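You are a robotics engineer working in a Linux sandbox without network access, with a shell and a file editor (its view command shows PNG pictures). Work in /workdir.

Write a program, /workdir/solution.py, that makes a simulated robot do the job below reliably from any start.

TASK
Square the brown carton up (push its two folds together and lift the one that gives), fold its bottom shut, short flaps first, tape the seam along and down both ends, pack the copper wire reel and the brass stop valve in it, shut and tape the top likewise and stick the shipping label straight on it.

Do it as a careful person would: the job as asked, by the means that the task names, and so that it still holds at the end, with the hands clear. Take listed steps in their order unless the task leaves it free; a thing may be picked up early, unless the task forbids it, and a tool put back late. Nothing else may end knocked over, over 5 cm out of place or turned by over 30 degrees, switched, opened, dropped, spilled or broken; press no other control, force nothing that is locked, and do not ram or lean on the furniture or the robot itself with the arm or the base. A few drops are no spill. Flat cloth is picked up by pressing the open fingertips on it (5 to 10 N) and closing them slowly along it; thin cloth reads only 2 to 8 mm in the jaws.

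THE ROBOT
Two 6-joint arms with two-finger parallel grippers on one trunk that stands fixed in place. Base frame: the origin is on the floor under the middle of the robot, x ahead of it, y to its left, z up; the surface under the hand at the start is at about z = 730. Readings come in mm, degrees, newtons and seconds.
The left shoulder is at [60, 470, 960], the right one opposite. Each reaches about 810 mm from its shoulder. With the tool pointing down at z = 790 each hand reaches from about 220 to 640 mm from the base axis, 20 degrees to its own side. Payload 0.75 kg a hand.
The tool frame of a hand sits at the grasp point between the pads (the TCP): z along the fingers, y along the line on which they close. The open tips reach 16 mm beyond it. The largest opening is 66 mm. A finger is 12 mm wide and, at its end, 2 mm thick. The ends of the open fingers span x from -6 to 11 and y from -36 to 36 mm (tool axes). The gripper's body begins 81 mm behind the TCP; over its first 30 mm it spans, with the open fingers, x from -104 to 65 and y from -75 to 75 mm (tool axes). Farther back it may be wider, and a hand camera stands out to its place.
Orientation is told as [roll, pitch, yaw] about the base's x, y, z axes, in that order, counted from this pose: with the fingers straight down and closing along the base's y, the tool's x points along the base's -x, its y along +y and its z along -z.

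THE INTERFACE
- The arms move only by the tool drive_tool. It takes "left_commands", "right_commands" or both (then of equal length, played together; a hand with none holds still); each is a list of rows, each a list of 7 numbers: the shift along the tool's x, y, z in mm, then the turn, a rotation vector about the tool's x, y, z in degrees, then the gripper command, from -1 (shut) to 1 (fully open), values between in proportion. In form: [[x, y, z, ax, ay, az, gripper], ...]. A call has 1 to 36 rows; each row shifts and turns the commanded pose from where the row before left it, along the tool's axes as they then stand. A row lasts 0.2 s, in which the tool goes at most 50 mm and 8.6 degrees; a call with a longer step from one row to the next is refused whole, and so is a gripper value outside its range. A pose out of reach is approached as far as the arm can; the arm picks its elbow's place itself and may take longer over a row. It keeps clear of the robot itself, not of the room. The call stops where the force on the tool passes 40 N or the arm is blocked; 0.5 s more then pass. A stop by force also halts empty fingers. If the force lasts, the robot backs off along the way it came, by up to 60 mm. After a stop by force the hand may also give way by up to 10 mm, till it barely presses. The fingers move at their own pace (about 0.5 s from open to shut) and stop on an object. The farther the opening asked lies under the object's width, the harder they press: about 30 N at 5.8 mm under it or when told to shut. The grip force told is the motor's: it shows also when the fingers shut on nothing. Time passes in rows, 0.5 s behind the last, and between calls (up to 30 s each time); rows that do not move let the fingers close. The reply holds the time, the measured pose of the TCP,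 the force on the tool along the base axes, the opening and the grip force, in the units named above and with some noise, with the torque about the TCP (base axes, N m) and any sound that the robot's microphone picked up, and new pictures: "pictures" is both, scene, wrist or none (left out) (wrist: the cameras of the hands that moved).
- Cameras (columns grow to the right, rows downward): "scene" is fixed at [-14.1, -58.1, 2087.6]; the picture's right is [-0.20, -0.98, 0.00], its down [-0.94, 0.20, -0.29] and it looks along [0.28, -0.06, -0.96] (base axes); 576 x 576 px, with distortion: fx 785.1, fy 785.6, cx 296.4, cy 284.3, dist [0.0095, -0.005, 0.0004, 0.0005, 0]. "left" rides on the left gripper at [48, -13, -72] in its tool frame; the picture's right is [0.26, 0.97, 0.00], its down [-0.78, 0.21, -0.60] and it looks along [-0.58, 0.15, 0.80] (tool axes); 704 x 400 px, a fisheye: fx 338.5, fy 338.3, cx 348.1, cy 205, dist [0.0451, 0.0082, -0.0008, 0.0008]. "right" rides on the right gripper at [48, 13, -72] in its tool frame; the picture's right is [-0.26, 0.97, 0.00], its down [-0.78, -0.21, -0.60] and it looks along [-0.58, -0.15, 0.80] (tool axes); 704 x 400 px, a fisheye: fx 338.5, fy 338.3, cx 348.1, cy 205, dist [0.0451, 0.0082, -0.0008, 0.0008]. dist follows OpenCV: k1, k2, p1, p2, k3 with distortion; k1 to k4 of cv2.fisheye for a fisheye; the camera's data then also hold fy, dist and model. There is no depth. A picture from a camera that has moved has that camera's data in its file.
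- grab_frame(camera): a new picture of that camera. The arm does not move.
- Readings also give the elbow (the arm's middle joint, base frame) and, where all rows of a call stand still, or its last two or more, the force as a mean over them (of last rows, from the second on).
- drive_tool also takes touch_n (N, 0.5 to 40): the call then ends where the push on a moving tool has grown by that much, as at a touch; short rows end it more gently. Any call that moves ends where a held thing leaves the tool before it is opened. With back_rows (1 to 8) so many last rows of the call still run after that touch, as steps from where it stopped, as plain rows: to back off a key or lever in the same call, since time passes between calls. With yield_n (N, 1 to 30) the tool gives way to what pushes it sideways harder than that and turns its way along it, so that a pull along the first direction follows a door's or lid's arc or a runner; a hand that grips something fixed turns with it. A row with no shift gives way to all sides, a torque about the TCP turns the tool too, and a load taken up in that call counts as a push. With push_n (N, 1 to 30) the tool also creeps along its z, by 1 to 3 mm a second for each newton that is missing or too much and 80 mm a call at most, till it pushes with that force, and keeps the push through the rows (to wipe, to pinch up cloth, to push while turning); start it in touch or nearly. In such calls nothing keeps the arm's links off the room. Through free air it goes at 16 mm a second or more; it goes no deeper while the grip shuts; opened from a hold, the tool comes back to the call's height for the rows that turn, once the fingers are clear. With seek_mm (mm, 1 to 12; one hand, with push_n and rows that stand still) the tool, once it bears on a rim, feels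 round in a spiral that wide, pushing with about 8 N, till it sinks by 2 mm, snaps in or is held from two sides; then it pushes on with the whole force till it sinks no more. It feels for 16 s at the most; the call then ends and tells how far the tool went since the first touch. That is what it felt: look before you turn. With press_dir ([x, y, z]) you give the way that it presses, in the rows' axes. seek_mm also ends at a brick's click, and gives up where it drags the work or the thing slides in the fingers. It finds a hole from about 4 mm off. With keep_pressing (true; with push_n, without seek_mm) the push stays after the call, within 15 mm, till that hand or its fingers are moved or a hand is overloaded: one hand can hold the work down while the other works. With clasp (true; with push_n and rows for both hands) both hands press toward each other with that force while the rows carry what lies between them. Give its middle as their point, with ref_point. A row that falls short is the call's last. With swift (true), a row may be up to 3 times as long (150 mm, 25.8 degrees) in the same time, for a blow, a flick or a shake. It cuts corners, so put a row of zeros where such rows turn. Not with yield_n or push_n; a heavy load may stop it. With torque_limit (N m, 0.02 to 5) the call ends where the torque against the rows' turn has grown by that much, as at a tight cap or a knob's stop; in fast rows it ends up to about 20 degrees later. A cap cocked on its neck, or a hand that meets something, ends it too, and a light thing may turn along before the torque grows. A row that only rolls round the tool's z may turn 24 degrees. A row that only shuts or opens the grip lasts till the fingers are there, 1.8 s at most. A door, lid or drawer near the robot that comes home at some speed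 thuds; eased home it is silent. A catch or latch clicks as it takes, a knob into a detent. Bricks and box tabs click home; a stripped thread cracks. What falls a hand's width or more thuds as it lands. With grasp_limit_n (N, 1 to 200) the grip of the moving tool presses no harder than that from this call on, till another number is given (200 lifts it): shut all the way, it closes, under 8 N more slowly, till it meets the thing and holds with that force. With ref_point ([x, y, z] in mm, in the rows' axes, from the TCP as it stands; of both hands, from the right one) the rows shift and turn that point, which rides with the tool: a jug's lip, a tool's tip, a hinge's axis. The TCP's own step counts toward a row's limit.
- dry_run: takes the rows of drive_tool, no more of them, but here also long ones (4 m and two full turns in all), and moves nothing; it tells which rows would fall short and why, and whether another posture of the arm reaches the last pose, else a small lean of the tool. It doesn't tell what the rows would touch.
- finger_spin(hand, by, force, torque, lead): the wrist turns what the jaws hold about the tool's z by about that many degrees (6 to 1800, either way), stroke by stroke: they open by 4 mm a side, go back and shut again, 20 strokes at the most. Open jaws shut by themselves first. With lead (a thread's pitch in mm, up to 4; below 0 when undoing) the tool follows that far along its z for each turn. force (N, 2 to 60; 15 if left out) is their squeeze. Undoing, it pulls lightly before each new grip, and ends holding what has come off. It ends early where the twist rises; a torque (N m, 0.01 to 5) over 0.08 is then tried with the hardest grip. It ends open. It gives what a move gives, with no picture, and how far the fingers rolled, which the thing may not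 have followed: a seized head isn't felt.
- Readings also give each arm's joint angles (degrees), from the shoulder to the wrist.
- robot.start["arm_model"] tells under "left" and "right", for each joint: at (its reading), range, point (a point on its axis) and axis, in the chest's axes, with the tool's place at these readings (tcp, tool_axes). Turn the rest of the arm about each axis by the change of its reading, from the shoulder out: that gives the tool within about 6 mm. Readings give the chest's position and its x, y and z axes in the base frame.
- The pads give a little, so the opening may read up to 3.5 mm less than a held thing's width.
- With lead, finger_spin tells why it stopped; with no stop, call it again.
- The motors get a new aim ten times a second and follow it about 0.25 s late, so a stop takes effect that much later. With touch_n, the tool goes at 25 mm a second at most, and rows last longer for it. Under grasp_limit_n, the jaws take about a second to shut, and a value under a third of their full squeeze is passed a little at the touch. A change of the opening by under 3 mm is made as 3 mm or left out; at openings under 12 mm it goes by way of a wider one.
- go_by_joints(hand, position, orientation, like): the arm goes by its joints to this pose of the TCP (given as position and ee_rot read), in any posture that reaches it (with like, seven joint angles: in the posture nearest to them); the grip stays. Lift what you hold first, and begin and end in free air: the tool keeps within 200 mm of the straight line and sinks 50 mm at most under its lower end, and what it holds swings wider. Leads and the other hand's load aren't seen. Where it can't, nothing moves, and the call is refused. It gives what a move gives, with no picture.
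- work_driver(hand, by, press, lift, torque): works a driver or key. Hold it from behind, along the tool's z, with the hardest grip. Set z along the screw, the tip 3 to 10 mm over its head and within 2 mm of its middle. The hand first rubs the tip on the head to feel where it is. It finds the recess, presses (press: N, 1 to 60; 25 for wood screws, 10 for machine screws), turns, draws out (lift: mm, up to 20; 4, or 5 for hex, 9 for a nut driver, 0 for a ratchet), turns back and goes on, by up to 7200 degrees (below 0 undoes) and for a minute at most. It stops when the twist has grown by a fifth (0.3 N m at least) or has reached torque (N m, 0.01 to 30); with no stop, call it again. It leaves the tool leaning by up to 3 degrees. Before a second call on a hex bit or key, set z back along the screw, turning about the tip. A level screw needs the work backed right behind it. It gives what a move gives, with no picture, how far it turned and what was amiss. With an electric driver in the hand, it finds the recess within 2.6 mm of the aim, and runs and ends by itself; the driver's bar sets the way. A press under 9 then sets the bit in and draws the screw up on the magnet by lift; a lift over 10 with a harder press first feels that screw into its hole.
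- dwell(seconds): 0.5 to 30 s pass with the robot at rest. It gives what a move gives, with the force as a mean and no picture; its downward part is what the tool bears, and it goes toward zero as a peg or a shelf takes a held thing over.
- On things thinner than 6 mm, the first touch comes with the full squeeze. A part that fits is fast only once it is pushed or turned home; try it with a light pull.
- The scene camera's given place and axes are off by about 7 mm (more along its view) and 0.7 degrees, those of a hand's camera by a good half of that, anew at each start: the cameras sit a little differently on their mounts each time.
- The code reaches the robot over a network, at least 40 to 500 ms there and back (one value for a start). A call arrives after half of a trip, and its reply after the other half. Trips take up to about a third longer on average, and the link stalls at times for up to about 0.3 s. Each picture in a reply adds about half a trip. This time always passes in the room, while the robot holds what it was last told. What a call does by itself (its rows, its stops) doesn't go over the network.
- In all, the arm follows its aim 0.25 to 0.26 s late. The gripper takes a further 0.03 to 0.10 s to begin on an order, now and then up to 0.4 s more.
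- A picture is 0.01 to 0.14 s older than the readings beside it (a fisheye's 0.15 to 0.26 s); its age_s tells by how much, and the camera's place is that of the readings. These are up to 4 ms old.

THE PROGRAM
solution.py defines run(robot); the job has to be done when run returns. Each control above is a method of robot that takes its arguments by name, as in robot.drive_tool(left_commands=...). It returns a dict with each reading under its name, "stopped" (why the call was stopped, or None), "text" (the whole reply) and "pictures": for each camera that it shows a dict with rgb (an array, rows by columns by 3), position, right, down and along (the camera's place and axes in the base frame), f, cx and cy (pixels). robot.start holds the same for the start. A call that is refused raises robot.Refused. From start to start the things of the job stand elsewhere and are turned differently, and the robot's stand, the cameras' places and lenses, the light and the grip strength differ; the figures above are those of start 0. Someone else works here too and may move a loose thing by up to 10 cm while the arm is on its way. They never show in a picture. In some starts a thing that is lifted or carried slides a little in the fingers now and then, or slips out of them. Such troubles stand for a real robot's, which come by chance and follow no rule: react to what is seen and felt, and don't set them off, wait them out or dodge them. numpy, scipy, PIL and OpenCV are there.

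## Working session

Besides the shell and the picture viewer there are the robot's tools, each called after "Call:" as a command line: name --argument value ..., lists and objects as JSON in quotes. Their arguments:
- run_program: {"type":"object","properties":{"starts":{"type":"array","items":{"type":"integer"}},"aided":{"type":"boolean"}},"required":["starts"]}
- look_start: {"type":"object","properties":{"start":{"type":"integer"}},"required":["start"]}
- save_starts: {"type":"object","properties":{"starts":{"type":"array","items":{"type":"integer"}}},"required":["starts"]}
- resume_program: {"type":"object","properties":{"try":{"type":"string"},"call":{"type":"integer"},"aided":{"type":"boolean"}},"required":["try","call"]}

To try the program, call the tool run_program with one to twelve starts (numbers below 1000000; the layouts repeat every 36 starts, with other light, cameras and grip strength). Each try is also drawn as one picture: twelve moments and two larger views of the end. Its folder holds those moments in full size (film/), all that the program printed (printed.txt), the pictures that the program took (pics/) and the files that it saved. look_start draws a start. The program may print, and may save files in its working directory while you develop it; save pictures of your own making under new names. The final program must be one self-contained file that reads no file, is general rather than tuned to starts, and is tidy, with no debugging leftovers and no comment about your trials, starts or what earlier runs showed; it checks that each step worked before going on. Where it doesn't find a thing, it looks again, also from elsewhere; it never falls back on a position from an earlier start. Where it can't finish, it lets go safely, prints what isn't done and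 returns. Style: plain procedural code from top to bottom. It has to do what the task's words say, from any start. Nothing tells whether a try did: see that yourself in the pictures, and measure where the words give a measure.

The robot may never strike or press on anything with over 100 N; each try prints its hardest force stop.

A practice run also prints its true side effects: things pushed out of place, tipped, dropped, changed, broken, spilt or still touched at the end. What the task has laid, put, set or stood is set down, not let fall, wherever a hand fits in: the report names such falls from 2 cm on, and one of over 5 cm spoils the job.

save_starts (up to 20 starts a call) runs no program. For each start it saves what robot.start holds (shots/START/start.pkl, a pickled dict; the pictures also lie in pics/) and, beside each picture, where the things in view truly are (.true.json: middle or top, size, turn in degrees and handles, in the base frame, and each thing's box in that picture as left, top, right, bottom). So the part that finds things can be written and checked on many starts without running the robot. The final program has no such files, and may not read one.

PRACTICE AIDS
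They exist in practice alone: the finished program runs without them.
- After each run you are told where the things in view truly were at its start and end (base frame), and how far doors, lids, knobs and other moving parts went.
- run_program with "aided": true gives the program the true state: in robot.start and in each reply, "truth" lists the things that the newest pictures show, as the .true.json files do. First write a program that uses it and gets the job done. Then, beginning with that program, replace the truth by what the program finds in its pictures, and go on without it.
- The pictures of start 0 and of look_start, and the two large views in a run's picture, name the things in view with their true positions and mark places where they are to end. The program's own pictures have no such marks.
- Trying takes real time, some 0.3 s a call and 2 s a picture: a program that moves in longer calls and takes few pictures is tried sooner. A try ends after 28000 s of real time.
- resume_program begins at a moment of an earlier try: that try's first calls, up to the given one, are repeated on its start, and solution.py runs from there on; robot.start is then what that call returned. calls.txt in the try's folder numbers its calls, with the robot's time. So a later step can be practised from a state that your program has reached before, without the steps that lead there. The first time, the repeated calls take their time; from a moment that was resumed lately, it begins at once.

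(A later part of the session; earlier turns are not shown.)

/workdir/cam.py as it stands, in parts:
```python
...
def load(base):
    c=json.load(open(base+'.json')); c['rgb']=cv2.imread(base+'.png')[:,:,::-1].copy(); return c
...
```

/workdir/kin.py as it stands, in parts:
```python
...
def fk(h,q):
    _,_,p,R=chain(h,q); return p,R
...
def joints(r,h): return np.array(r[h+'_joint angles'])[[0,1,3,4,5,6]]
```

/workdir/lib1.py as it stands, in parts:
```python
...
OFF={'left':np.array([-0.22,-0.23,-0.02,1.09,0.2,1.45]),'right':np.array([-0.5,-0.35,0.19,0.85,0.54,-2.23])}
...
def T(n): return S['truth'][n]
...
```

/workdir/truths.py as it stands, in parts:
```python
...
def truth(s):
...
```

```bash
cd /workdir && for f in e33 e34 e35 e36 e37 e38; do echo "#### $f"; cat $f.py; done; cat cam.py sfm.py truths.py mont.py
```

```text
#### e33
def main(robot):
    O,e,s=box(); h='right'
    if e[0]<0: e=-e
    l=np.cross(Z,e); t=-e; top=O*[1,1,0]+909*Z; hold=held(0,-38,1,-3)
    do=taper(top,-e,hold)
    do((-135,-55,10),(-126.5,-55,10,5),still=3,pictures=None)
    do((-126.5,-10,12,5),pictures=None)
    do((-127,2,14,1),(-124,11,17),(-116,16,20),(-104,16,25),step=3,pictures=None)
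    do((-100,12.5,27,0,5),(-60,12.5,35,0,7),(-30,12.5,40,0,7),step=5)
    L=lambda s,y,z,f=0:(*stick(top+s*t+y*l+(z+5)*Z,azim(-l),30),-f*Z)
    go(left=[L(60,-13,8),L(60,60,25),L(20,90,25)],step=15)
    do((40,12.5,45,0,7),(100,12.5,45,0,7),step=6)
    go(left=[L(-30,60,25),L(-30,0,15),L(-30,0,0,3),L(-30,0,0,14)],step=12,pictures='scene')
    do((112,12.5,50,0,4),(122,12.5,55),(132,5,55),(134,-16,55),step=3)
    do((126.5,-16,55,-2),(126.5,-16,55,-6),step=3)
    do((126.5,-55,55,-6),step=4)
    for ln in(45,40,35,30,25,20):
        do((126.5,-55,ln,-6),step=4,pictures=None)
        if 'snap' in S['r']['text']: break
    do((126.5,-55,ln),(160,-55,ln),step=5,pictures=None)
    do((170,40,35),step=15,pictures=None)
    go(left=[L(-30,0,10),L(-30,150,80)],step=20)
    p,R=aim(h); go(right=[(p+[60,-120,0],R),(np.array([430,-340,1000.]),R)],step=25)
    world(); tube(O,e,909); WORLD.pop('red tape gun')
    travel(left=look('left',O+[-230,130,60],O+[-112,0,20]),grip={'left':1},pictures="both")
#### e34
def main(robot):
    h='right'; hold=held(0,-38,1,-3)
    o=np.array([494,-359,759.]); a=dirn(4); b=np.cross(a,Z)
    R=np.column_stack([a,b,Z])@hold[0].T; P=(o-R@hold[1],R); N=o+141*a+60*b-29*Z
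    S['quiet']=1
    go(right=about(P,N,a,90,120*Z),step=25)
    go(right=[about(P,N,a,65,30*Z),about(P,N,a,55,3*Z)],step=12,turn=4)
    LOAD[h]=(2.,np.array([0,0,8.]))
    go(right=[about(P,N,a,k) for k in(40,20,0)],turn=4)
    del LOAD[h]
    go(right=P);go(grip={h:.3},still=3);go(right=(P[0]+100*Z,P[1]),pictures='both')
    O,e,s=box(); world(); tube(O,e,909)
    if e[0]<0: e=-e
    K=lambda *a,**k:clasp(*a,sense=-1,**k)
    AT['left']=AT['right']=np.array([2.5,0,16]); C=O
    travel(*[w[:2] for w in K(C+20*Z,e,0,35,off=40)],grip={'left':.8,'right':.8})
    for el,f,g in((35,7,.8),(35,15,.8),(15,7,.8),(0,7,.8),(0,14,.8),(0,7,-1)):
        O,e,s=box(); e=e*np.sign(e[0]); C=O+10*Z
        go(*K(C,e,0,el,off=8),step=10,grip={'left':g,'right':g})
        go(*K(C,e,0,el,f=f),step=3,still=2)
        S['quiet']=0;say(el,f,g)
        go(*K(C+20*Z,e,0,el,f=f),step=6,pictures='scene');S['quiet']=1
        take(robot.dwell(seconds=3));snap('scene');say(state())
        go(*K(C,e,0,el,f=f),step=6);go(*K(C,e,0,el),step=6);go(*K(C,e,0,el,off=10),step=6)
#### e35
def main(robot):
    O,e,s=box(); world(); tube(O,e,909)
    if e[0]<0: e=-e
    AT['left']=AT['right']=np.array([2.5,0,16]); S['quiet']=1
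    go(left=shift('left',[0,30,0]),right=shift('right',[0,-30,0]))
    C=O+18*Z
    travel(*[w[:2] for w in lathe(C+30*Z,e,90,0,off=40)],grip={'left':-1,'right':jaws(50)})
    S['quiet']=0
    go(*lathe(C,e,90,0,off=8),step=10)
    go(*lathe(C,e,90,0,f=9),step=3,still=2,pictures='scene')
    go(*lathe(C+20*Z,e,90,0,f=9),step=6,pictures='scene')
    C=np.array([370,-140,935.])
    go(*lathe(C,X,90,0,f=9),step=15,pictures='scene')
    both([lathe(C,X,th,15*(th-90)/90,f=9) for th in range(96,181,6)],turn=7,pictures='scene')
    C[2]=844
    both([lathe(C+15*Z,X,180,15,f=9)],step=15,pictures='scene')
    both([lathe(C-2*Z,X,180,15,f=9)],step=4,pictures='scene')
    both([lathe(C-2*Z,X,180,15),lathe(C,X,180,15,off=10),lathe(C+10*Z,X,180,15,off=40)],step=6,pictures='scene')
    C=C+[18+37,0,50]
    both([lathe(C,X,180,15,off=40)]+[lathe(C,X,th,15*(th-90)/90,off=40) for th in (150,120,90)]+[lathe(C,X,90,0,off=8)],step=15)
    go(*lathe(C,X,90,0,f=9),step=3,still=2,pictures='scene')
    go(*lathe(C+20*Z,X,90,0,f=9),step=6,pictures='scene')
    C=np.array([350,-140,935.])
    go(*lathe(C,X,90,0,f=9),step=15,pictures='scene')
    both([lathe(C,X,th,15*(th-90)/90,f=9) for th in range(96,181,6)],turn=7,pictures='scene')
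    C[2]=820
    both([lathe(C+15*Z,X,180,15,f=9)],step=15,pictures='scene')
    for el in(20,25,30,35): both([lathe(C+15*Z,X,180,el,f=9,ell=el)],still=4,pictures='scene')
    both([lathe(C-2*Z,X,180,el,f=9,ell=el)],step=4,pictures='scene')
    both([lathe(C-2*Z,X,180,el,ell=el),lathe(C,X,180,el,off=10,ell=el),lathe(C+10*Z,X,180,el,off=40,ell=el)],step=6,pictures='both')
#### e36
def spread(O,e,ph,off=0,f=0,el=55):
    out=[];l=np.cross(Z,e);H=O*[1,1,0]+833*Z
    for sg in(1,-1):
        u=sg*l; a=el-20; edge=H+77*u+76*(cos(ph)*Z+sin(ph)*u)+2*(sin(ph)*Z-cos(ph)*u)
        p=edge+18*(-cos(a)*u-sin(a)*Z)+off*(cos(a)*Z-sin(a)*u)+6*(-sin(el)*u+cos(el)*Z)
        out.append((*stick(p,azim(-u),el),-f*(cos(a)*Z-sin(a)*u)))
    return out
def main(robot):
    O,e,s=box(); world(); tube(O,e,909); AT.clear()
    if e[0]<0: e=-e
    travel(*[w[:2] for w in spread(O,e,0,40)],grip={'left':-1,'right':-1})
    go(*spread(O,e,0,6),step=10,pictures='scene')
    for ph,f in((10,2),(25,3),(40,4),(55,4)):
        go(*spread(O,e,ph,0,f),step=5,pictures='scene')
    take(robot.dwell(seconds=2))
    both([spread(O,e,40),spread(O,e,25),spread(O,e,20,40)],step=10,pictures='scene')
    V=np.array(T('brass stop valve')['centre']);Q=np.array(T('copper wire reel')['centre']);B=np.array(T('shipping label')['centre'])
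    S['quiet']=1
    travel(right=(np.array([330,-350,1000.]),rpy(0,0,0)),grip={'left':1})
    for cam,at in((V+[-60,30,140],V),(V+[-115,-80,85],V),(Q+[-95,50,95],Q),(B+[-150,40,70],B-[40,0,0]),(B+[-190,60,-5],B-[40,0,10])):
        travel(left=look('left',cam,at+[0,0,0]),pictures='wrist')
    snap('scene');say(state())
#### e37
def lab():
    t=T('shipping label'); return f"label {t['centre']} y{t['yaw']} t{t['tilt']} {t['size']} {t['foot_top_z']} w{S['r']['left_gripper_width']}"
def main(robot):
    O,e,s=box(); world(); tube(O,e,909); AT.clear(); S['quiet']=1
    go(left=shift('left',[0,40,30]),right=shift('right',[0,-40,30]))
    B=np.array(T('shipping label')['centre']); a=T('shipping label')['yaw']+90; u=dirn(a); E=B-57*u
    WORLD.pop('brass stop valve')
    P=lambda d,z,el=22:stick(E+d*u+z*Z,a,el,90)
    travel(left=P(-20,70),right=look('right',np.array([440,-40,1010.]),E+[0,0,20]),grip={'left':jaws(26),'right':1})
    S['quiet']=0
    go(left=[P(-15,8),P(-5,2)],step=10,pictures='both')
    go(left=P(15,-4),step=5,pictures='both');snap('right');say(lab())
    go(grip={'left':-1},still=4,pictures='both');snap('right');say(lab())
    for d,z in((0,0),(-25,5),(-60,12),(-100,25),(-100,120)):
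        go(left=P(d,z),step=6,pictures='both');snap('right');say(lab())
#### e38
def lab():
    t=T('shipping label'); d=t['centre']-top; return f"   label {np.array([d@e,d@l,d[2]])} y{t['yaw']+90-azim(e):.0f} t{t['tilt']} {t['foot_top_z']} w{S['r']['left_gripper_width']}"
def main(robot):
    global top,e,l
    O,e,s=box(); world(); tube(O,e,909); AT.clear(); S['quiet']=1
    if e[0]<0: e=-e
    l=np.cross(Z,e); top=O*[1,1,0]+909*Z
    F=top+57*e+33*l; a=azim(e)
    P=lambda d,z,el=22:stick(F+d*e+z*Z,a,el,90)
    go(right=look('right',top+[0,-230,80],top+[0,0,20]),grip={'right':1},left=shift('left',[-40,0,70]))
    go(left=P(-79,85),step=15)
    S['quiet']=0
    for d,z in((-79,66),(-79,56),(-86,42),(-93,26),(-97,12),(-98,5)):
        go(left=P(d,z),step=4);snap('right');say(lab())
    go(left=P(-98,11),grip={'left':jaws(14)},step=2,still=2);snap('right');say(lab())
    for d,z in((-108,10),(-120,10),(-140,12),(-160,40)):
        go(left=P(d,z),step=3);snap('right');say(lab())
    snap('scene')
import numpy as np, cv2, json
def project(c,P):
    P=np.asarray(P,float); d=P-np.asarray(c['position'])
    x=d@np.asarray(c['right']);y=d@np.asarray(c['down']);z=d@np.asarray(c['along'])
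    k=c['dist']
    if c['model']=='fisheye':
        r=np.hypot(x,y)+1e-9; t=np.arctan2(r,z); t2=t*t
        s=t*(1+t2*(k[0]+t2*(k[1]+t2*(k[2]+t2*k[3]))))/r
        u,v=x*s,y*s
    else:
        x=x/z;y=y/z;r2=x*x+y*y;s=1+r2*(k[0]+r2*(k[1]+r2*k[4]))
        u=x*s+2*k[2]*x*y+k[3]*(r2+2*x*x); v=y*s+k[2]*(r2+2*y*y)+2*k[3]*x*y
    return np.stack([c['cx']+c['f']*u,c['cy']+c['fy']*v],-1)
def load(base):
    c=json.load(open(base+'.json')); c['rgb']=cv2.imread(base+'.png')[:,:,::-1].copy(); return c
def ortho(c,z,x0,x1,y0,y1,res):
    xs=np.arange(x1,x0,-res);ys=np.arange(y1,y0,-res)
    X,Y=np.meshgrid(xs,ys,indexing='ij')
    uv=project(c,np.stack([X,Y,np.full_like(X,z,dtype=float)],-1)).astype(np.float32)
    return cv2.remap(c['rgb'],uv[...,0],uv[...,1],cv2.INTER_CUBIC)
exec(open('lib0.py').read()); exec(open('kin.py').read())
import cv2,glob,json,sys
from cam import *
def rays(c,uv):
    K=np.array([[c['f'],0,c['cx']],[0,c['fy'],c['cy']],[0,0,1]]);uv=np.asarray(uv,float).reshape(-1,2)
    if c['model']=='fisheye':
        d=(uv-[c['cx'],c['cy']])/[c['f'],c['fy']];r=np.hypot(*d.T)+1e-12;t=r.copy();k=c['dist']
        for _ in range(8): t2=t*t;t=r/(1+t2*(k[0]+t2*(k[1]+t2*(k[2]+t2*k[3]))))
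        return np.c_[d*(np.sin(t)/r)[:,None],np.cos(t)]
    d=cv2.undistortPoints(uv[:,None],K,np.array(c['dist']))[:,0];d=np.c_[d,np.ones(len(d))];return d/np.linalg.norm(d,axis=1)[:,None]
def axes(c): 
    u,_,v=np.linalg.svd(np.column_stack([c['right'],c['down'],c['along']]));return u@v
def loadrun(run):
    L=pickle.load(open(run+'/log.pkl','rb'));V=[]
    for f in sorted(glob.glob(run+'/pics/*.png')):
        c=load(f[:-4]);c['name']=f.split('_')[-1][:-4];c['file']=f
        for r in L:
            p=r['pics'].get(c['name'])
            if p is not None and np.allclose(p['position'],c['position'],atol=.06) and p['age_s']==c['age_s']: c['r']=r
        V.append(c)
    return V
def features(V):
    sift=cv2.SIFT_create(contrastThreshold=0.015,enable_precise_upscale=True)
    for h in HANDS:
        G=np.array([cv2.cvtColor(c['rgb'],cv2.COLOR_RGB2GRAY) for c in V if c['name']==h])
        m=cv2.erode((np.percentile(G,70,axis=0)>105).astype(np.uint8),np.ones((9,9)))
        for c in V:
            if c['name']==h:c['mask']=m
    for c in V:
        k,d=sift.detectAndCompute(cv2.cvtColor(c['rgb'],cv2.COLOR_RGB2GRAY),c.get('mask'))
        ok=np.array([p.size<14 for p in k]);d=d[ok]
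        c['uv']=np.array([p.pt for p in k])[ok];c['d']=np.sqrt(d/d.sum(1)[:,None]);c['b']=rays(c,c['uv'])
def pairs(V):
    M=[]
    for i,a in enumerate(V):
        for j,b in enumerate(V[:i]):
            if a['name']==b['name']=='scene':continue
            D=a['d']@b['d'].T;k=D.argmax(1);top=np.partition(D,-2,axis=1)[:,-2:];ok=((1-top[:,1])<0.64*(1-top[:,0]))&(D.argmax(0)[k]==np.arange(len(k)))
            ia=np.nonzero(ok)[0];ib=k[ia];ra=a['b'][ia]@axes(a).T;rb=b['b'][ib]@axes(b).T
            t=unit(np.array(a['position'])-b['position']);n=np.cross(t,ra);e=np.abs((n*rb).sum(1))/np.maximum(np.linalg.norm(n,axis=1),.2)
            ok=e<0.2;ia=ia[ok];ib=ib[ok]
            if len(ia)<15:continue
            pa=a['b'][ia];pb=b['b'][ib]
            E,m=cv2.findEssentialMat(pa[:,:2]/pa[:,2:],pb[:,:2]/pb[:,2:],np.eye(3),cv2.RANSAC,.999,1.2/340)
            m=m.ravel()>0
            if m.sum()>=14: M.append((i,j,ia[m],ib[m]))
    return M
def tracks(V,M):
    from scipy.sparse import coo_matrix; from scipy.sparse.csgraph import connected_components
    off=np.cumsum([0]+[len(c['b']) for c in V]);a=np.concatenate([off[i]+ia for i,j,ia,ib in M]);b=np.concatenate([off[j]+ib for i,j,ia,ib in M])
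    n,lab=connected_components(coo_matrix((np.ones(len(a)),(a,b)),(off[-1],off[-1])),directed=False)
    cam=np.repeat(np.arange(len(V)),np.diff(off));B=np.vstack([c['b'] for c in V]);ok=np.bincount(lab)[lab]>=3
    return cam[ok],np.unique(lab[ok],return_inverse=True)[1],B[ok]
def skew(v):
    z=np.zeros(len(v));return np.stack([np.c_[z,-v[:,2],v[:,1]],np.c_[v[:,2],z,-v[:,0]],np.c_[-v[:,1],v[:,0],z]],1)
def ba(posef,x,sig,cam,pt,B,scales,X=None):
    n=pt.max()+1
    for sc in scales:
        P,R=posef(x);Tw=np.zeros((len(P),6,len(x)))
        for k in range(len(x)):
            y=x.copy();y[k]+=1e-3;P2,R2=posef(y);Tw[:,:3,k]=(P2-P)*1e3;Tw[:,3:,k]=Rot.from_matrix(R2@R.transpose(0,2,1)).as_rotvec()*1e3
        d=np.einsum('nij,nj->ni',R[cam],B);Q=np.eye(3)-d[:,:,None]*d[:,None,:]
        if X is None:
            A=np.zeros((n,3,3));b=np.zeros((n,3));np.add.at(A,pt,Q);np.add.at(b,pt,np.einsum('nij,nj->ni',Q,P[cam]));X=np.linalg.solve(A+1e-4*np.eye(3),(b+1e-4*np.array([600,0,780]))[...,None])[...,0]
        v=X[pt]-P[cam];dist=np.linalg.norm(v,axis=1);u=v/dist[:,None];e=340*(u-d);r=np.linalg.norm(e,axis=1);w=1/(1+(r/sc)**2)/max(sc,.5)**2
        Jx=340*(np.eye(3)-u[:,:,None]*u[:,None,:])/dist[:,None,None];Jc=np.concatenate([-Jx,340*skew(d)],2)
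        A=np.zeros((n,3,3));np.add.at(A,pt,w[:,None,None]*Jx.transpose(0,2,1)@Jx);Ai=np.linalg.inv(A+1e-5*np.eye(3))
        gx=np.zeros((n,3));np.add.at(gx,pt,w[:,None]*np.einsum('nij,ni->nj',Jx,e))
        W=np.zeros((n,len(P),3,6));np.add.at(W,(pt,cam),w[:,None,None]*Jx.transpose(0,2,1)@Jc);W=W.transpose(0,2,1,3).reshape(n,3,-1)
        C=np.zeros((len(P),6,6));np.add.at(C,cam,w[:,None,None]*Jc.transpose(0,2,1)@Jc);gc=np.zeros((len(P),6));np.add.at(gc,cam,w[:,None]*np.einsum('nij,ni->nj',Jc,e))
        from scipy.linalg import block_diag
        AW=Ai@W;H=block_diag(*C)-W.reshape(3*n,-1).T@AW.reshape(3*n,-1);g=gc.ravel()-AW.reshape(3*n,-1).T@gx.ravel()
        Tm=Tw.reshape(-1,len(x));Hx=Tm.T@H@Tm+np.diag(1/sig**2);dx=-np.linalg.solve(Hx,Tm.T@g+x/sig**2)
        x=x+dx;X=X-np.einsum('nij,nj->ni',Ai,gx)-AW@(Tm@dx)
    return x,X,r,np.sqrt(np.diag(np.linalg.inv(Hx)))
if __name__=='__main__':
    run=sys.argv[1];V=loadrun(run);V=[c for c in V if '/000_' not in c['file']];features(V);M=pairs(V);cam,pt,B=tracks(V,M)
    print(len(V),len(M),pt.max(),np.bincount(cam))
    pickle.dump(([{k:v for k,v in c.items() if k not in('rgb','d','mask')} for c in V],cam,pt,B),open(run+'/sfm.pkl','wb'))
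import json,pickle,sys
def truth(s):
    out={}
    for c in ['scene','left','right']:
        d=json.load(open(f'/workdir/shots/{s}/pics/000_{c}.true.json'))
        for t in d['things']:
            out.setdefault(t['name'],t)
    if 'brown carton' not in out:
        import numpy as np
        w=out.get('brown carton back wall') or out['brown carton left wall'];ax=-np.array(w['axis']);u=np.array([ax[1],-ax[0],0])
        c=np.array(w['pivot'])-(260 if 'back' in w['name'] else 40)*u
        out['brown carton']=dict(name='brown carton',centre=[c[0],c[1],732.],size=[220,101,4],yaw=float(np.degrees(np.arctan2(u[1],u[0]))),tilt=0)
    return out
if __name__=='__main__':
    names={}
    for s in range(36):
        T=truth(s)
        st=pickle.load(open(f'/workdir/shots/{s}/start.pkl','rb'))
        print('--',s, st['left_position'],st['right_position'],st['chest position'], st['pictures']['scene']['position'])
        for n in T:
            names[n]=names.get(n,0)+1
        for n,t in T.items():
            if n in('brown carton','copper wire reel','brass stop valve','shipping label','label feeder','brown carton inside') or 'tape' in n:
                print('   ',n,t.get('centre',t.get('top')),t.get('size'),t.get('yaw'),t.get('handles',''))
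    print(names)
import sys
from PIL import Image, ImageDraw
def mont(files,out,cols=2,scale=1,rot=False,crop=None):
    ims=[Image.open(f).convert('RGB') for f in files]
    if crop: ims=[i.crop(crop) for i in ims]
    ims=[i.rotate(180) if (rot and i.size[0]==704) else i for i in ims]
    ims=[i.resize((int(i.size[0]*scale),int(i.size[1]*scale)),Image.LANCZOS) for i in ims]
    w=max(i.size[0] for i in ims);h=max(i.size[1] for i in ims)
    W=Image.new('RGB',(w*cols,h*((len(ims)+cols-1)//cols)))
    for k,i in enumerate(ims):
        ImageDraw.Draw(i).text((3,3),files[k].split('/')[-1],fill=(0,255,255))
        W.paste(i,((k%cols)*w,(k//cols)*h))
    W.save(out)
if __name__=='__main__':
    import argparse
    a=argparse.ArgumentParser();a.add_argument('f',nargs='+');a.add_argument('-o',default='v/m.png');a.add_argument('-c',type=int,default=2);a.add_argument('-s',type=float,default=1);a.add_argument('-r',action='store_true');a.add_argument('-k',default=None)
    a=a.parse_args();mont(a.f,a.o,a.c,a.s,a.r,tuple(map(int,a.k.split(','))) if a.k else None)
```

View /workdir/start0/pics/000_scene.png

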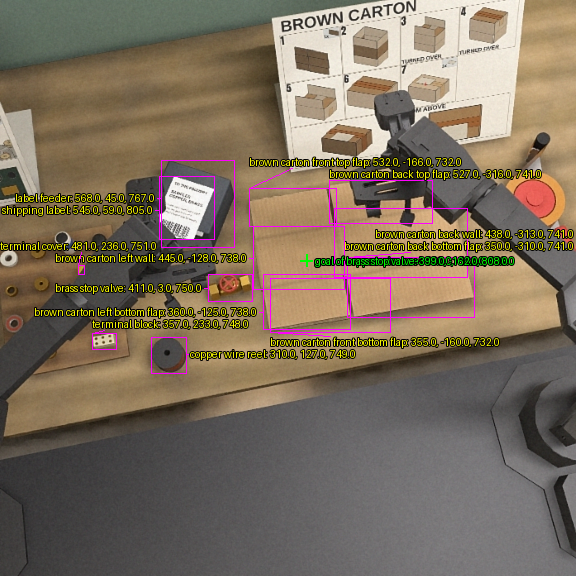

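```bash
cd /workdir && python3 -c "
from truths import truth
t=truth(1)
for n,v in t.items(): print(v)
"; cat lay.py; ls runs | tail -5; ls runs/050_start1 runs/050_start1/pics | head -60
```

```text
{'name': 'brown carton', 'centre': [470.0, 20.0, 732.0], 'size': [220.0, 101.0, 4.0], 'yaw': -90.0, 'tilt': 0, 'foot_top_z': [730.0, 733.0]}
{'name': 'copper wire reel', 'centre': [317.0, 237.0, 749.0], 'size': [54.0, 54.0, 38.0], 'yaw': 128.0, 'tilt': 0, 'foot_top_z': [730.0, 768.0], 'box': [199, 312, 234, 345]}
{'name': 'brown carton inside', 'top': [425.0, 20.0, 808.0], 'size': [208.0, 138.0], 'yaw': -90.0}
{'name': 'brass stop valve', 'centre': [433.0, 316.0, 750.0], 'size': [72.0, 32.0, 41.0], 'yaw': -51.0, 'tilt': 0, 'foot_top_z': [730.0, 771.0], 'box': [159, 240, 203, 277]}
{'name': 'shipping label', 'centre': [565.0, 255.0, 805.0], 'size': [76.0, 114.0, 0.0], 'yaw': -90.0, 'tilt': 0, 'foot_top_z': [804.0, 806.0], 'box': [194, 144, 247, 213]}
{'name': 'brown carton front bottom flap', 'centre': [381.0, 20.0, 732.0], 'handles': [[351.0, 56.0, 732.0]], 'moves': 'turns', 'axis': [0.0, 1.0, 0.0], 'pivot': [419.0, 20.0, 732.0], 'now': 0.0, 'shut_open': [90.0, 0.0], 'box': [282, 288, 372, 328]}
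{'name': 'brown carton left bottom flap', 'centre': [385.0, 55.0, 738.0], 'handles': [[355.0, 31.0, 739.0]], 'moves': 'turns', 'axis': [0.0, -1.0, 0.03], 'pivot': [423.0, 55.0, 738.0], 'now': 0.0, 'shut_open': [90.0, 0.0], 'box': [283, 276, 370, 326]}
{'name': 'brown carton back bottom flap', 'centre': [381.0, -130.0, 741.0], 'handles': [[351.0, -165.0, 741.0]], 'moves': 'turns', 'axis': [0.0, -1.0, 0.0], 'pivot': [419.0, -130.0, 741.0], 'now': 0.0, 'shut_open': [90.0, 0.0], 'box': [370, 291, 497, 344]}
{'name': 'brown carton left wall', 'centre': [470.0, 55.0, 738.0], 'moves': 'turns', 'axis': [-1.0, 0.0, 0.0], 'pivot': [470.0, -20.0, 739.0], 'now': 2.0, 'shut_open': [90.0, 0.0], 'box': [286, 224, 376, 285]}
{'name': 'brown carton back wall', 'centre': [470.0, -130.0, 741.0], 'moves': 'turns', 'axis': [-1.0, 0.0, 0.0], 'pivot': [470.0, -240.0, 739.0], 'now': 178.0, 'shut_open': [90.0, 0.0], 'box': [371, 230, 502, 301]}
{'name': 'terminal block', 'centre': [407.0, 433.0, 748.0], 'size': [36.0, 18.0, 16.0], 'yaw': -90.0, 'tilt': 0, 'foot_top_z': [740.0, 756.0], 'box': [99, 259, 124, 272]}
{'name': 'terminal cover', 'centre': [531.0, 436.0, 751.0], 'size': [50.0, 32.0, 22.0], 'yaw': -90.0, 'tilt': 0, 'foot_top_z': [740.0, 762.0], 'box': [106, 184, 131, 198]}
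{'name': 'brown carton left top flap', 'centre': [555.0, 55.0, 738.0], 'handles': [[585.0, 55.0, 738.0]], 'moves': 'turns', 'axis': [0.0, 1.0, -0.03], 'pivot': [517.0, 55.0, 738.0], 'now': 0.0, 'shut_open': [90.0, 0.0], 'box': [293, 183, 378, 232]}
{'name': 'brown carton front top flap', 'centre': [559.0, 20.0, 732.0], 'handles': [[589.0, 20.0, 732.0]], 'moves': 'turns', 'axis': [0.0, -1.0, 0.0], 'pivot': [521.0, 20.0, 732.0], 'now': 0.0, 'shut_open': [90.0, 0.0], 'box': [298, 182, 381, 231]}
{'name': 'shaft cap', 'centre': [469.0, 475.0, 746.0], 'size': [22.0, 22.0, 13.0], 'yaw': -90.0, 'tilt': 0, 'foot_top_z': [740.0, 753.0]}
{'name': 'label feeder', 'centre': [591.0, 255.0, 767.0], 'size': [120.0, 118.0, 75.0], 'yaw': -90.0, 'tilt': 0, 'foot_top_z': [730.0, 805.0], 'box': [184, 128, 264, 208]}
import cv2,numpy as np
from truths import truth
def rect(c,s,a):
    u=np.array([np.cos(np.radians(a)),np.sin(np.radians(a))]);v=np.array([-u[1],u[0]]);c=np.array(c[:2])
    return np.array([c+i*u*s[0]/2+j*v*s[1]/2 for i,j in((1,1),(1,-1),(-1,-1),(-1,1))])
P=[]
for s in range(36):
    t=truth(s);im=np.full((150,260,3),255,np.uint8);px=lambda p:np.int32(np.c_[(500-p[:,1])*.21,(780-p[:,0])*.21])
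    for n,col in(('label feeder',(0,0,0)),('shipping label',(200,0,200)),('brass stop valve',(0,160,200)),('copper wire reel',(200,0,0)),('red tape gun',(0,0,255))):
        if n in t and 'size' in t[n]: cv2.polylines(im,[px(rect(t[n]['centre'],t[n]['size'],t[n]['yaw']))],True,col)
    c=t['brown carton'];a=c['yaw'];u=np.array([np.cos(np.radians(a)),np.sin(np.radians(a))])
    cv2.polylines(im,[px(rect(np.array(c['centre'][:2])+75*u,(370,253),a))],True,(40,90,140))
    for y in(470,-470): cv2.circle(im,tuple(px(np.array([[60,y]]))[0].tolist()),int(600*.21),(0,200,0))
    cv2.line(im,(105,0),(105,150),(200,200,200));cv2.line(im,(0,80),(260,80),(200,200,200));cv2.putText(im,str(s),(2,12),0,.4,(0,0,0));cv2.rectangle(im,(0,0),(259,149),(99,99,99))
    P.append(im)
cv2.imwrite('v/m.png',np.vstack([np.hstack(P[i*6:i*6+6]) for i in range(6)]))
048_start1
049_start1
050_start1
051_start1
052_start1
runs/050_start1:
calls.txt
film
film.png
log.pkl
pics
printed.txt
say.txt
solution.py

runs/050_start1/pics:
262_left.json
262_left.png
262_right.json
262_right.png
262_scene.json
262_scene.png
263_scene.json
263_scene.png
265_scene.json
265_scene.png
266_scene.json
266_scene.png
267_scene.json
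267_scene.png
268_scene.json
268_scene.png
269_scene.json
269_scene.png
271_scene.json
271_scene.png
273_left.json
273_left.png
274_left.json
274_left.png
275_left.json
275_left.png
276_left.json
276_left.png
277_left.json
277_left.png
278_scene.json
278_scene.png
```

```bash
cd /workdir && python3 mont.py $(for s in 2 3 4 5 8 11 12 14 16 21 23 32; do echo shots/$s/pics/000_scene.png; done) -c 4 -k 60,60,576,440 -s 0.9 && echo ok
```

```text
ok
```

View /workdir/v/m.png

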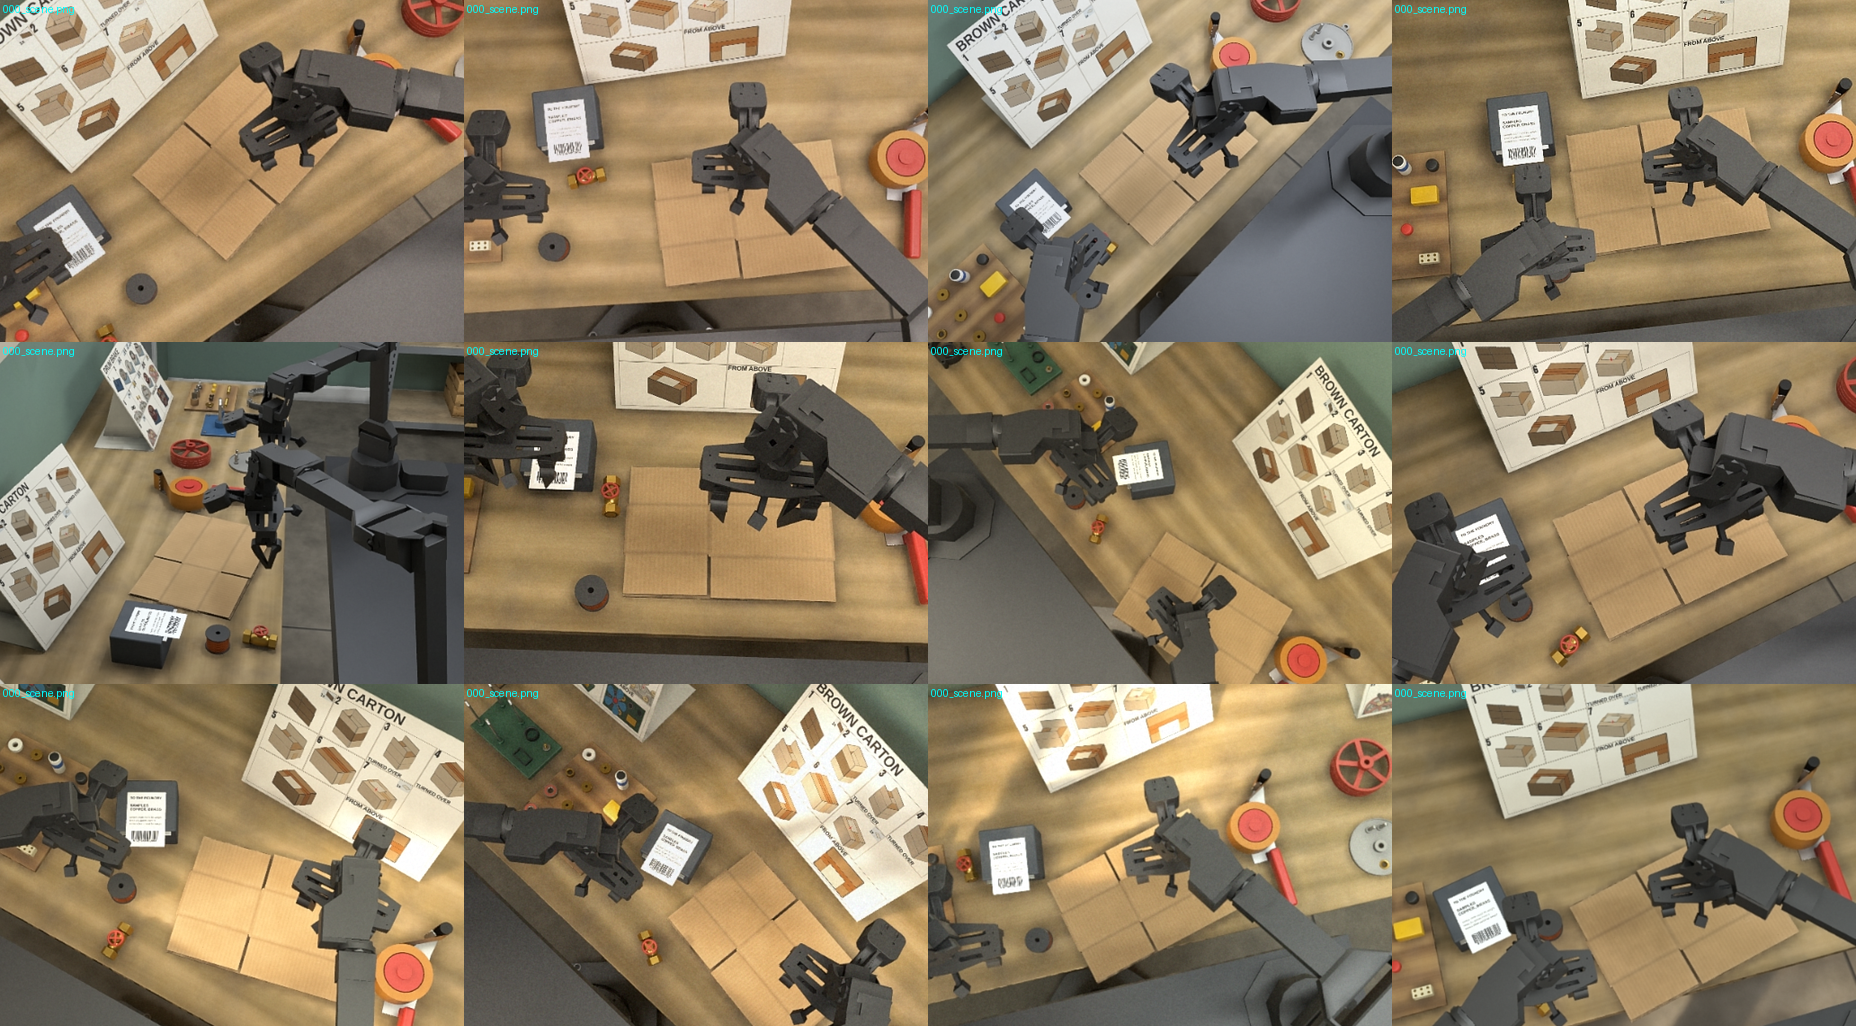

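```bash
cd /workdir && ls -d runs/00[3-6]*; sed -n '/^def main/,$p;/^def run/,$p' runs/005_start1/solution.py | head -40; python3 - <<'E'
from truths import truth
import numpy as np
for s in range(36):
    t=truth(s);c=t['brown carton'];f=lambda n:(str([int(v) for v in t[n]['centre'][:2]])+str(int(t[n]['yaw']))) if n in t else '-'
    print(s,f('brown carton'),'F',f('label feeder'),'V',f('brass stop valve'),'R',f('copper wire reel'),'G',f('red tape gun'))
print(sorted({n for s in range(36) for n in truth(s) if 'carton' not in n}))
E
cat shots/1/pics/000_left.json
```

```text
runs/003_start0
runs/004_start1
runs/005_start0
runs/005_start1
runs/006_start1
def run(robot):
    begin(robot)
    try: main(robot)
    finally: save()
def goj(h,q,**kw):
    q0=ik(h,*CMD[h],joints(S['r'],h)); n=int(np.abs(q-q0).max()/4)+1
    return go(**{h:[fk(h,q0+(q-q0)*k/n) for k in range(1,n+1)]},step=45,still=2,**kw)
def main(robot):
def main(robot):
    rng=np.random.default_rng(1)
    rng=np.random.default_rng(1)
    park={h:ik(h,np.array([250,SIDE[h]*600.,1050]),rpy(0,0,0)) for h in HANDS}
    park={h:ik(h,np.array([250,SIDE[h]*600.,1050]),rpy(0,0,0)) for h in HANDS}
    goj('left',park['left']);goj('right',park['right'],pictures='both')
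    goj('left',park['left']);goj('right',park['right'],pictures='both')
    for h in HANDS:
    for h in HANDS:
        k=0
        k=0
        while k<20:
        while k<20:
            p=np.array([rng.uniform(280,480),SIDE[h]*rng.uniform(-100,350),rng.uniform(870,1050)])
            p=np.array([rng.uniform(280,480),SIDE[h]*rng.uniform(-100,350),rng.uniform(870,1050)])
            R=rpy(rng.uniform(-50,50),rng.uniform(-45,45),rng.uniform(-90,90))
            R=rpy(rng.uniform(-50,50),rng.uniform(-45,45),rng.uniform(-90,90))
            look=R@np.array([-.58,.15*SIDE[h],.8]); 
            look=R@np.array([-.58,.15*SIDE[h],.8]); 
            to=unit(np.array([560,0,770])-(p-72*R[:,2]))
            to=unit(np.array([560,0,770])-(p-72*R[:,2]))
            q=ik(h,p,R)
            q=ik(h,p,R)
            if q is None or look@to<0.9 or (q<LO+15).any() or (q>HI-15).any() or q[4]<20 or abs(q[3])>100: continue
            if q is None or look@to<0.9 or (q<LO+15).any() or (q>HI-15).any() or q[4]<20 or abs(q[3])>100: continue
            goj(h,q,pictures='wrist'); k+=1
            goj(h,q,pictures='wrist'); k+=1
        goj(h,park[h])
        goj(h,park[h])
0 [443, -163]-92 F [568, 45]-120 V [411, 3]95 R [310, 127]87 G -
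1 [470, 20]-90 F [591, 255]-90 V [433, 316]-51 R [317, 237]128 G -
2 [473, -80]-76 F [531, 213]-87 V [316, 252]173 R [370, 153]-125 G -
3 [389, -171]-86 F - V [481, 74]-79 R [346, 140]105 G -
4 [420, -130]-90 F [541, 105]-90 V [384, 50]-174 R [314, 155]-109 G -
5 [461, -60]-87 F [591, 137]-89 V [496, 127]-89 R [313, 93]0 G [463, -476]7
6 [420, -130]-90 F [541, 105]-90 V [399, 22]-178 R [311, 153]-101 G -
7 [386, -125]-81 F [558, 181]-94 V [290, 126]115 R [379, 207]-118 G -
8 [493, -123]-104 F [570, 118]-95 V [327, 80]-10 R [417, 96]-7 G -
9 [435, -54]-102 F [605, 189]-71 V [396, 148]-146 R [426, 228]5 G -
10 [357, -122]-93 F [531, 193]-108 V [340, 173]158 R [317, 79]-108 G -
11 [420, -80]-90 F [541, 155]-90 V [477, 59]-177 R [292, 78]86 G -
12 [352, -12]-73 F [501, 272]-121 V [311, 241]-148 R [316, 343]-80 G [437, -321]-3
13 [408, -43]-94 F [570, 245]-122 V [443, 182]-67 R [331, 189]-27 G -
14 [420, -80]-90 F [541, 155]-90 V [315, 93]111 R [420, 150]-29 G -
15 [495, -60]-90 F [580, 154]-78 V [330, 86]-7 R [297, 229]164 G -
16 [456, -146]-78 F [533, 99]-62 V [282, 25]178 R [377, 70]142 G [448, -501]12
17 [470, -80]-90 F [591, 155]-90 V [321, 79]32 R [327, 241]-43 G -
18 [419, -86]-116 F [539, 159]-75 V [273, 56]-86 R [368, 197]-160 G -
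19 [490, -92]-125 F [576, 122]-82 V [324, 62]177 R [348, 133]59 G -
20 [367, 21]-93 F - V [360, 265]-85 R [453, 223]27 G -
21 [491, -134]-98 F [506, 76]-77 V [312, -28]-116 R [377, 134]-106 G -
22 [396, -64]-78 F [508, 254]-100 V [343, 160]-111 R [315, 284]-141 G -
23 [340, -155]-75 F [500, 37]-96 V [511, 145]7 R [310, 20]-138 G [410, -508]4
24 [335, -224]-94 F [511, 85]-120 V [366, 101]122 R [287, 64]-85 G -
25 [499, -182]-120 F [590, 75]-89 V [398, 142]-132 R [310, -6]102 G -
26 [377, 26]-78 F - V [427, 304]8 R [484, 192]98 G -
27 [456, -102]-83 F [503, 154]-58 V [350, 100]-114 R [326, 229]-17 G -
28 [356, -21]-110 F [522, 211]-93 V [405, 161]-3 R [290, 250]-74 G -
29 [374, -53]-101 F [498, 192]-111 V [350, 123]14 R [314, 221]135 G -
30 [420, -80]-90 F [541, 155]-90 V [269, 129]-74 R [347, 145]-170 G -
31 [392, -129]-59 F [569, 191]-85 V [452, 94]143 R [345, 151]-13 G -
32 [401, -149]-77 F [527, 153]-79 V [344, 86]-151 R [470, 30]105 G [509, -512]-2
33 [403, -37]-91 F - V [399, 126]-154 R [369, 243]-13 G -
34 [393, -162]-59 F [469, 132]-106 V [536, 9]-6 R [307, 87]170 G -
35 [350, -131]-94 F [528, 104]-71 V [286, 129]-71 R [299, 242]-58 G -
['brass stop valve', 'capacitor', 'copper wire reel', 'label feeder', 'motor parts board', 'red tape gun', 'shaft cap', 'shipping label', 'speed knob', 'terminal block', 'terminal cover', 'thumb nut']
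{"position": [382.2, 323.2, 1131.2], "right": [-0.2559, 0.9666, 0.008], "down": [0.7836, 0.2026, 0.5873], "along": [0.5661, 0.1565, -0.8093], "f": 338.5, "cx": 348.1, "cy": 205.0, "fy": 338.3, "dist": [0.0451, 0.0082, -0.0008, 0.0008], "model": "fisheye", "age_s": 0.183}
```

```bash
cd /workdir && ls runs/005_start1 | head; cat t.py | head -50; cat dv.py
```

```text
calls.txt
film
film.png
free.pkl
log.pkl
pics
printed.txt
sfm.pkl
solution.py
exec(open('/tmp/L.py').read())
for sense in(1,-1):
  for (x,y,yaw) in((400,-80,5),(400,0,5),(360,-150,0),(450,-150,5),(450,0,0),(400,-80,-15),(400,-80,20)):
    e=dirn(yaw);res=[]
    for i,h in enumerate(HANDS):
      for flip in(False,True):
        q=None;Q=[]
        for th in np.r_[0,np.arange(0,181,5),180]:
            z=831 if q is None else 808 if len(Q)==38 else 930
            p,R,_=clasp(np.array([x,y,z*1.]),e,th,35*cos(th),sense=sense)[i]
            q2=ik(h,p,R,q,flip=flip if q is None else None)
            if q2 is None: Q=None;break
            if q is not None: q2=q2.copy();q2[3:]=q[3:]+(q2[3:]-q[3:]+180)%360-180
            q=q2;Q.append(q)
        if Q is None: res.append(f'{h[0]}{int(flip)} far');continue
        Q=np.array(Q);m=np.minimum(Q-LO,HI-Q).min(0)
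        res.append(f'{h[0]}{int(flip)} m{m.min():.0f}(q{m.argmin()+1}) q5[{Q[:,4].min():.0f},{Q[:,4].max():.0f}] q6 {Q[0,5]:.0f}>{Q[-1,5]:.0f}')
    print(sense,x,y,yaw,*res,sep=' | ')
exec(open('lib1.py').read()); exec(open('kin.py').read())
import cv2,glob,json,sys
from cam import *
MOUNT={'left':np.array([2.78,-.14,-2.18,-.26,.28,.04]),'right':np.array([-2.32,.18,1.3,.2,0,-.04]),'scene':np.array([0.41,-5.74,2.11,-0.02,-0.01,-0.09])}
def lastrun(): return sorted(glob.glob('runs/*'))[-1]
def views(run):
    L=pickle.load(open(run+'/log.pkl','rb'));V=[]
    for f in sorted(glob.glob(run+'/pics/*.png')):
        c=load(f[:-4]);h=c['name']=f.split('_')[-1][:-4];c['file']=f
        for i,r in enumerate(L):
            if 'left_position' in r: last=r
            p=r['pics'].get(h)
            if p is not None and np.allclose(p['position'],c['position'],atol=.06) and p['age_s']==c['age_s']: c['r']=last;c['i']=i;c['truth']=r.get('truth')
        if 'r' not in c: continue
        S['r']=c['r'];c['poses']={k:pose(k) for k in HANDS}
        A=np.column_stack([c['right'],c['down'],c['along']]);m=MOUNT[h];D=Rot.from_rotvec(m[3:],degrees=True).as_matrix()
        if h=='scene': c['position']=c['position']+m[:3];A=D@A
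        else:
            p,R=readpose(h);p2,R2=pose(h);c['position']=p2+R2@(R.T@(c['position']-p)+m[:3]);A=R2@D@R.T@A
        c['right'],c['down'],c['along']=A.T;V.append(c)
    return V
def plane(c,o,a,b,ra,rb,res=.5,grid=20):
    A,B=np.meshgrid(np.arange(*ra,res),np.arange(*rb,res));uv=project(c,o+A[...,None]*a+B[...,None]*b).astype(np.float32)
    im=cv2.remap(c['rgb'],uv[...,0],uv[...,1],cv2.INTER_CUBIC).copy()
    if grid:
        for i in range(ra[0]//grid*grid,ra[1],grid):
            for j in range(rb[0]//grid*grid,rb[1],grid): cv2.circle(im,(int((i-ra[0])/res),int((j-rb[0])/res)),2 if i%100==0 and j%100==0 else 1,(255,0,0) if i==0 or j==0 else (0,255,255),-1)
    return im
def sheet(tiles,cols,out='v/m.png'):
    h=max(t.shape[0] for t in tiles);w=max(t.shape[1] for t in tiles);W=np.zeros((h*((len(tiles)+cols-1)//cols),w*cols,3),np.uint8)
    for k,t in enumerate(tiles): W[k//cols*h:k//cols*h+t.shape[0],k%cols*w:k%cols*w+t.shape[1]]=t
    cv2.imwrite(out,W[:,:,::-1])
```

```bash
cd /workdir && python3 mont.py $(ls runs/005_start1/pics/*left.png | sed -n '3p;5p;7p;9p') $(ls runs/005_start1/pics/*right.png | sed -n '3p;6p') -c 2 -r && echo ok
```

```text
ok
```

View /workdir/v/m.png

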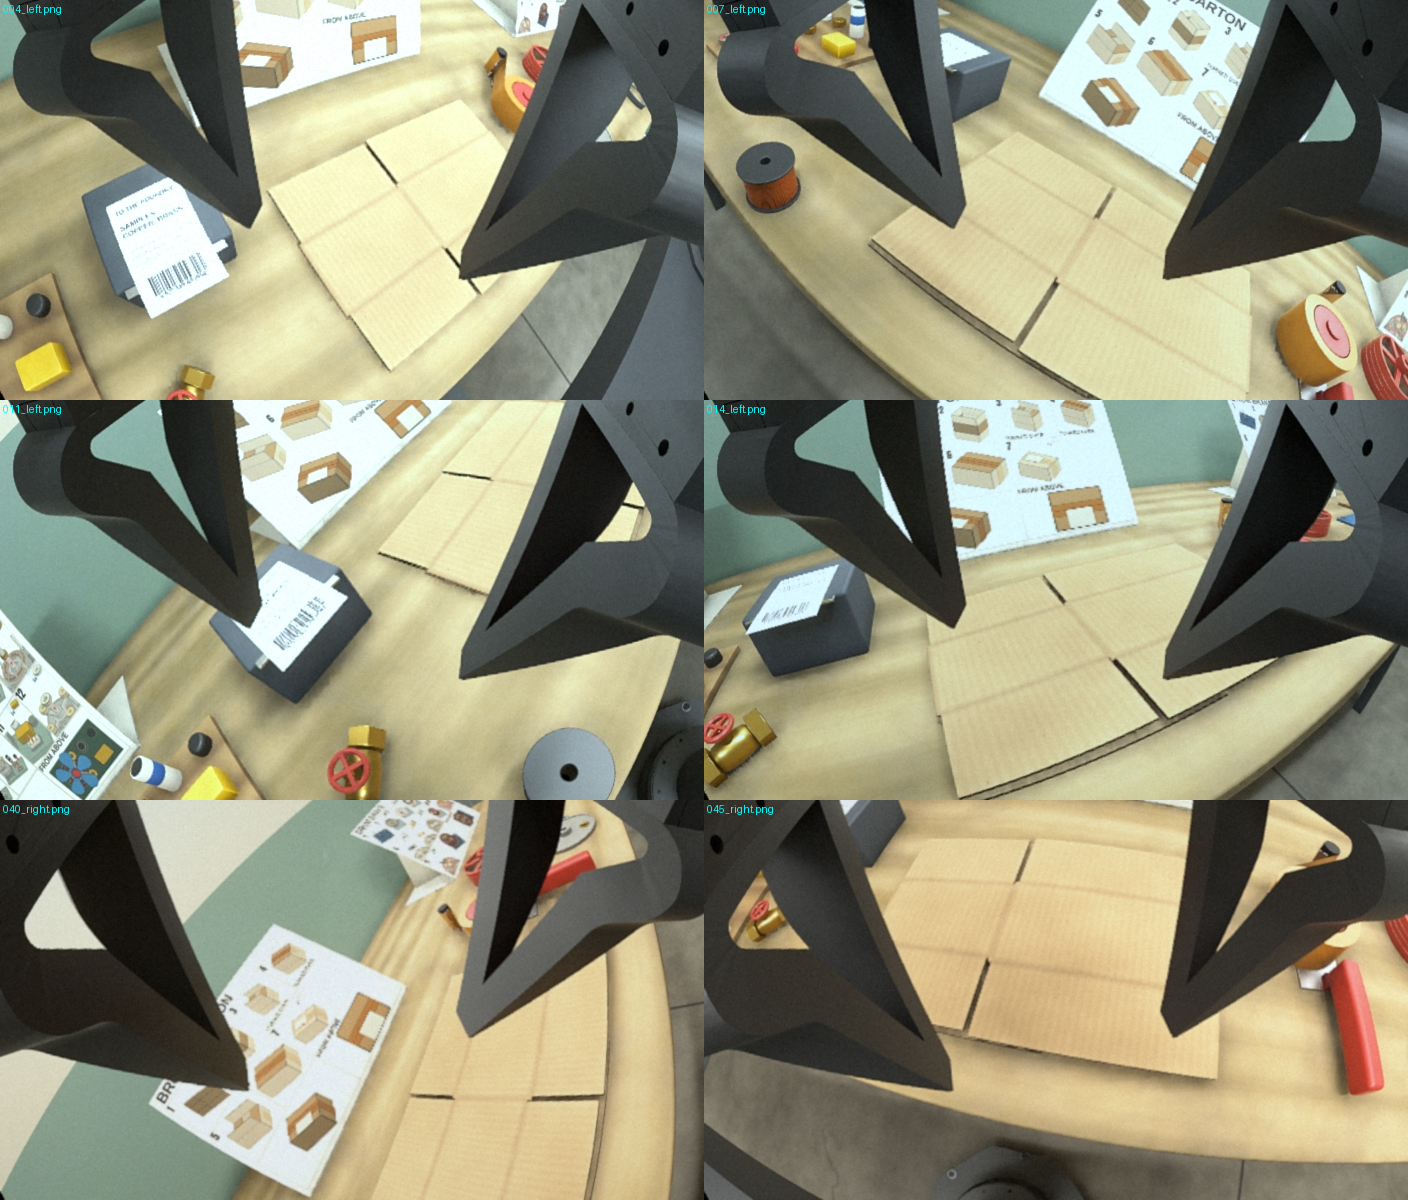

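```bash
cd /workdir && cat > survey_opt.py <<'E'
exec(open('lib1.py').read()); exec(open('kin.py').read()); exec(open('lib2.py').read()); exec(open('col.py').read()); exec(open('fliplib.py').read())
import sys,glob
V,cam,pt,B=pickle.load(open('runs/005_start1/sfm.pkl','rb'))
def axes(c): return np.column_stack([c['right'],c['down'],c['along']])
MO={'left':np.array([2.78,-.14,-2.18,-.26,.28,.04]),'right':np.array([-2.32,.18,1.3,.2,0,-.04]),'scene':np.zeros(6)}
P=[];R=[]
for c in V:
    h=c['name']
    if h=='scene': P.append(np.array(c['position']));R.append(axes(c));continue
    q=joints(c['r'],h);p0,R0_=fk(h,q);p1,R1=fk(h,q+OFF[h]);P.append(p1+R1@(R0_.T@(c['position']-p0)+MO[h][:3]));R.append(R1@R0_.T@axes(c))
P=np.array(P);R=np.array(R);d=np.einsum('nij,nj->ni',R[cam],B);Q=np.eye(3)-d[:,:,None]*d[:,None,:];n=pt.max()+1
A=np.zeros((n,3,3));b=np.zeros((n,3));np.add.at(A,pt,Q);np.add.at(b,pt,np.einsum('nij,nj->ni',Q,P[cam]));XX=np.linalg.solve(A+1e-6*np.eye(3),b[...,None])[...,0]
ok=(np.linalg.eigvalsh(A)[:,0]>.02)&(XX[:,2]>700)&(XX[:,0]<1300);XX=XX[ok];cnt=np.bincount(pt)[ok]
print(len(XX),'on table',((abs(XX[:,2]-730)<5)).sum(),'carton',(abs(XX[:,2]-741)<4).sum(),'label',(abs(XX[:,2]-805)<3).sum())
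L=XX[(XX[:,2]>760)&(abs(XX[:,1]+100)<250)&(XX[:,0]>600)];print('leaflet',len(L),np.percentile(L,[1,50,99],axis=0),np.polyfit(L[:,2]-730,L[:,0],1)*[100,1])
print(np.histogram2d(XX[:,0],XX[:,1],[[200,400,600,800,1000,1300],[-1200,-800,-500,-250,0,250,500,800,1200]])[0])
W={h:[] for h in HANDS}
for f in glob.glob('runs/0[2-5]*/log.pkl'):
    for r in pickle.load(open(f,'rb')):
        for h in HANDS:
            if r.get('aim') and h in r['aim'] and fk(h,r['aim'][h])[0][2]<960: W[h].append(r['aim'][h])
for h in HANDS:
    a=np.array(W[h]);k=[0]
    for _ in range(24): k.append(np.min([np.abs(a-a[j]).max(1) for j in k],0).argmax())
    W[h]=a[k];print(h,a.min(0),a.max(0))
pickle.dump((XX,cnt,W),open('/tmp/cloud.pkl','wb'))
E
python3 survey_opt.py
```

```text
1355 on table 71 carton 122 label 44
leaflet 531 [[ 616. -284.  763.]
 [ 794.   -6.  875.]
 [ 983.  146.  998.]] [ 56. 710.]
[[  0.   0.   4.  34.  35.   2.   0.   0.]
 [  0.  10.  39. 110. 111.  50.   6.   1.]
 [ 23.  59.  40. 191. 169.   6.  98.  15.]
 [  4.  30.   8. 115. 133.  10.  36.   3.]
 [  0.   0.   0.   4.   2.   0.   0.   0.]]
left [ -13.   -9.   33. -172.   10. -164.] [ 85.  66. 152. 149. 100. 162.]
right [ -26.  -42.   50.  -74.   13. -164.] [ 91.  48. 171. 164. 108.  94.]
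```

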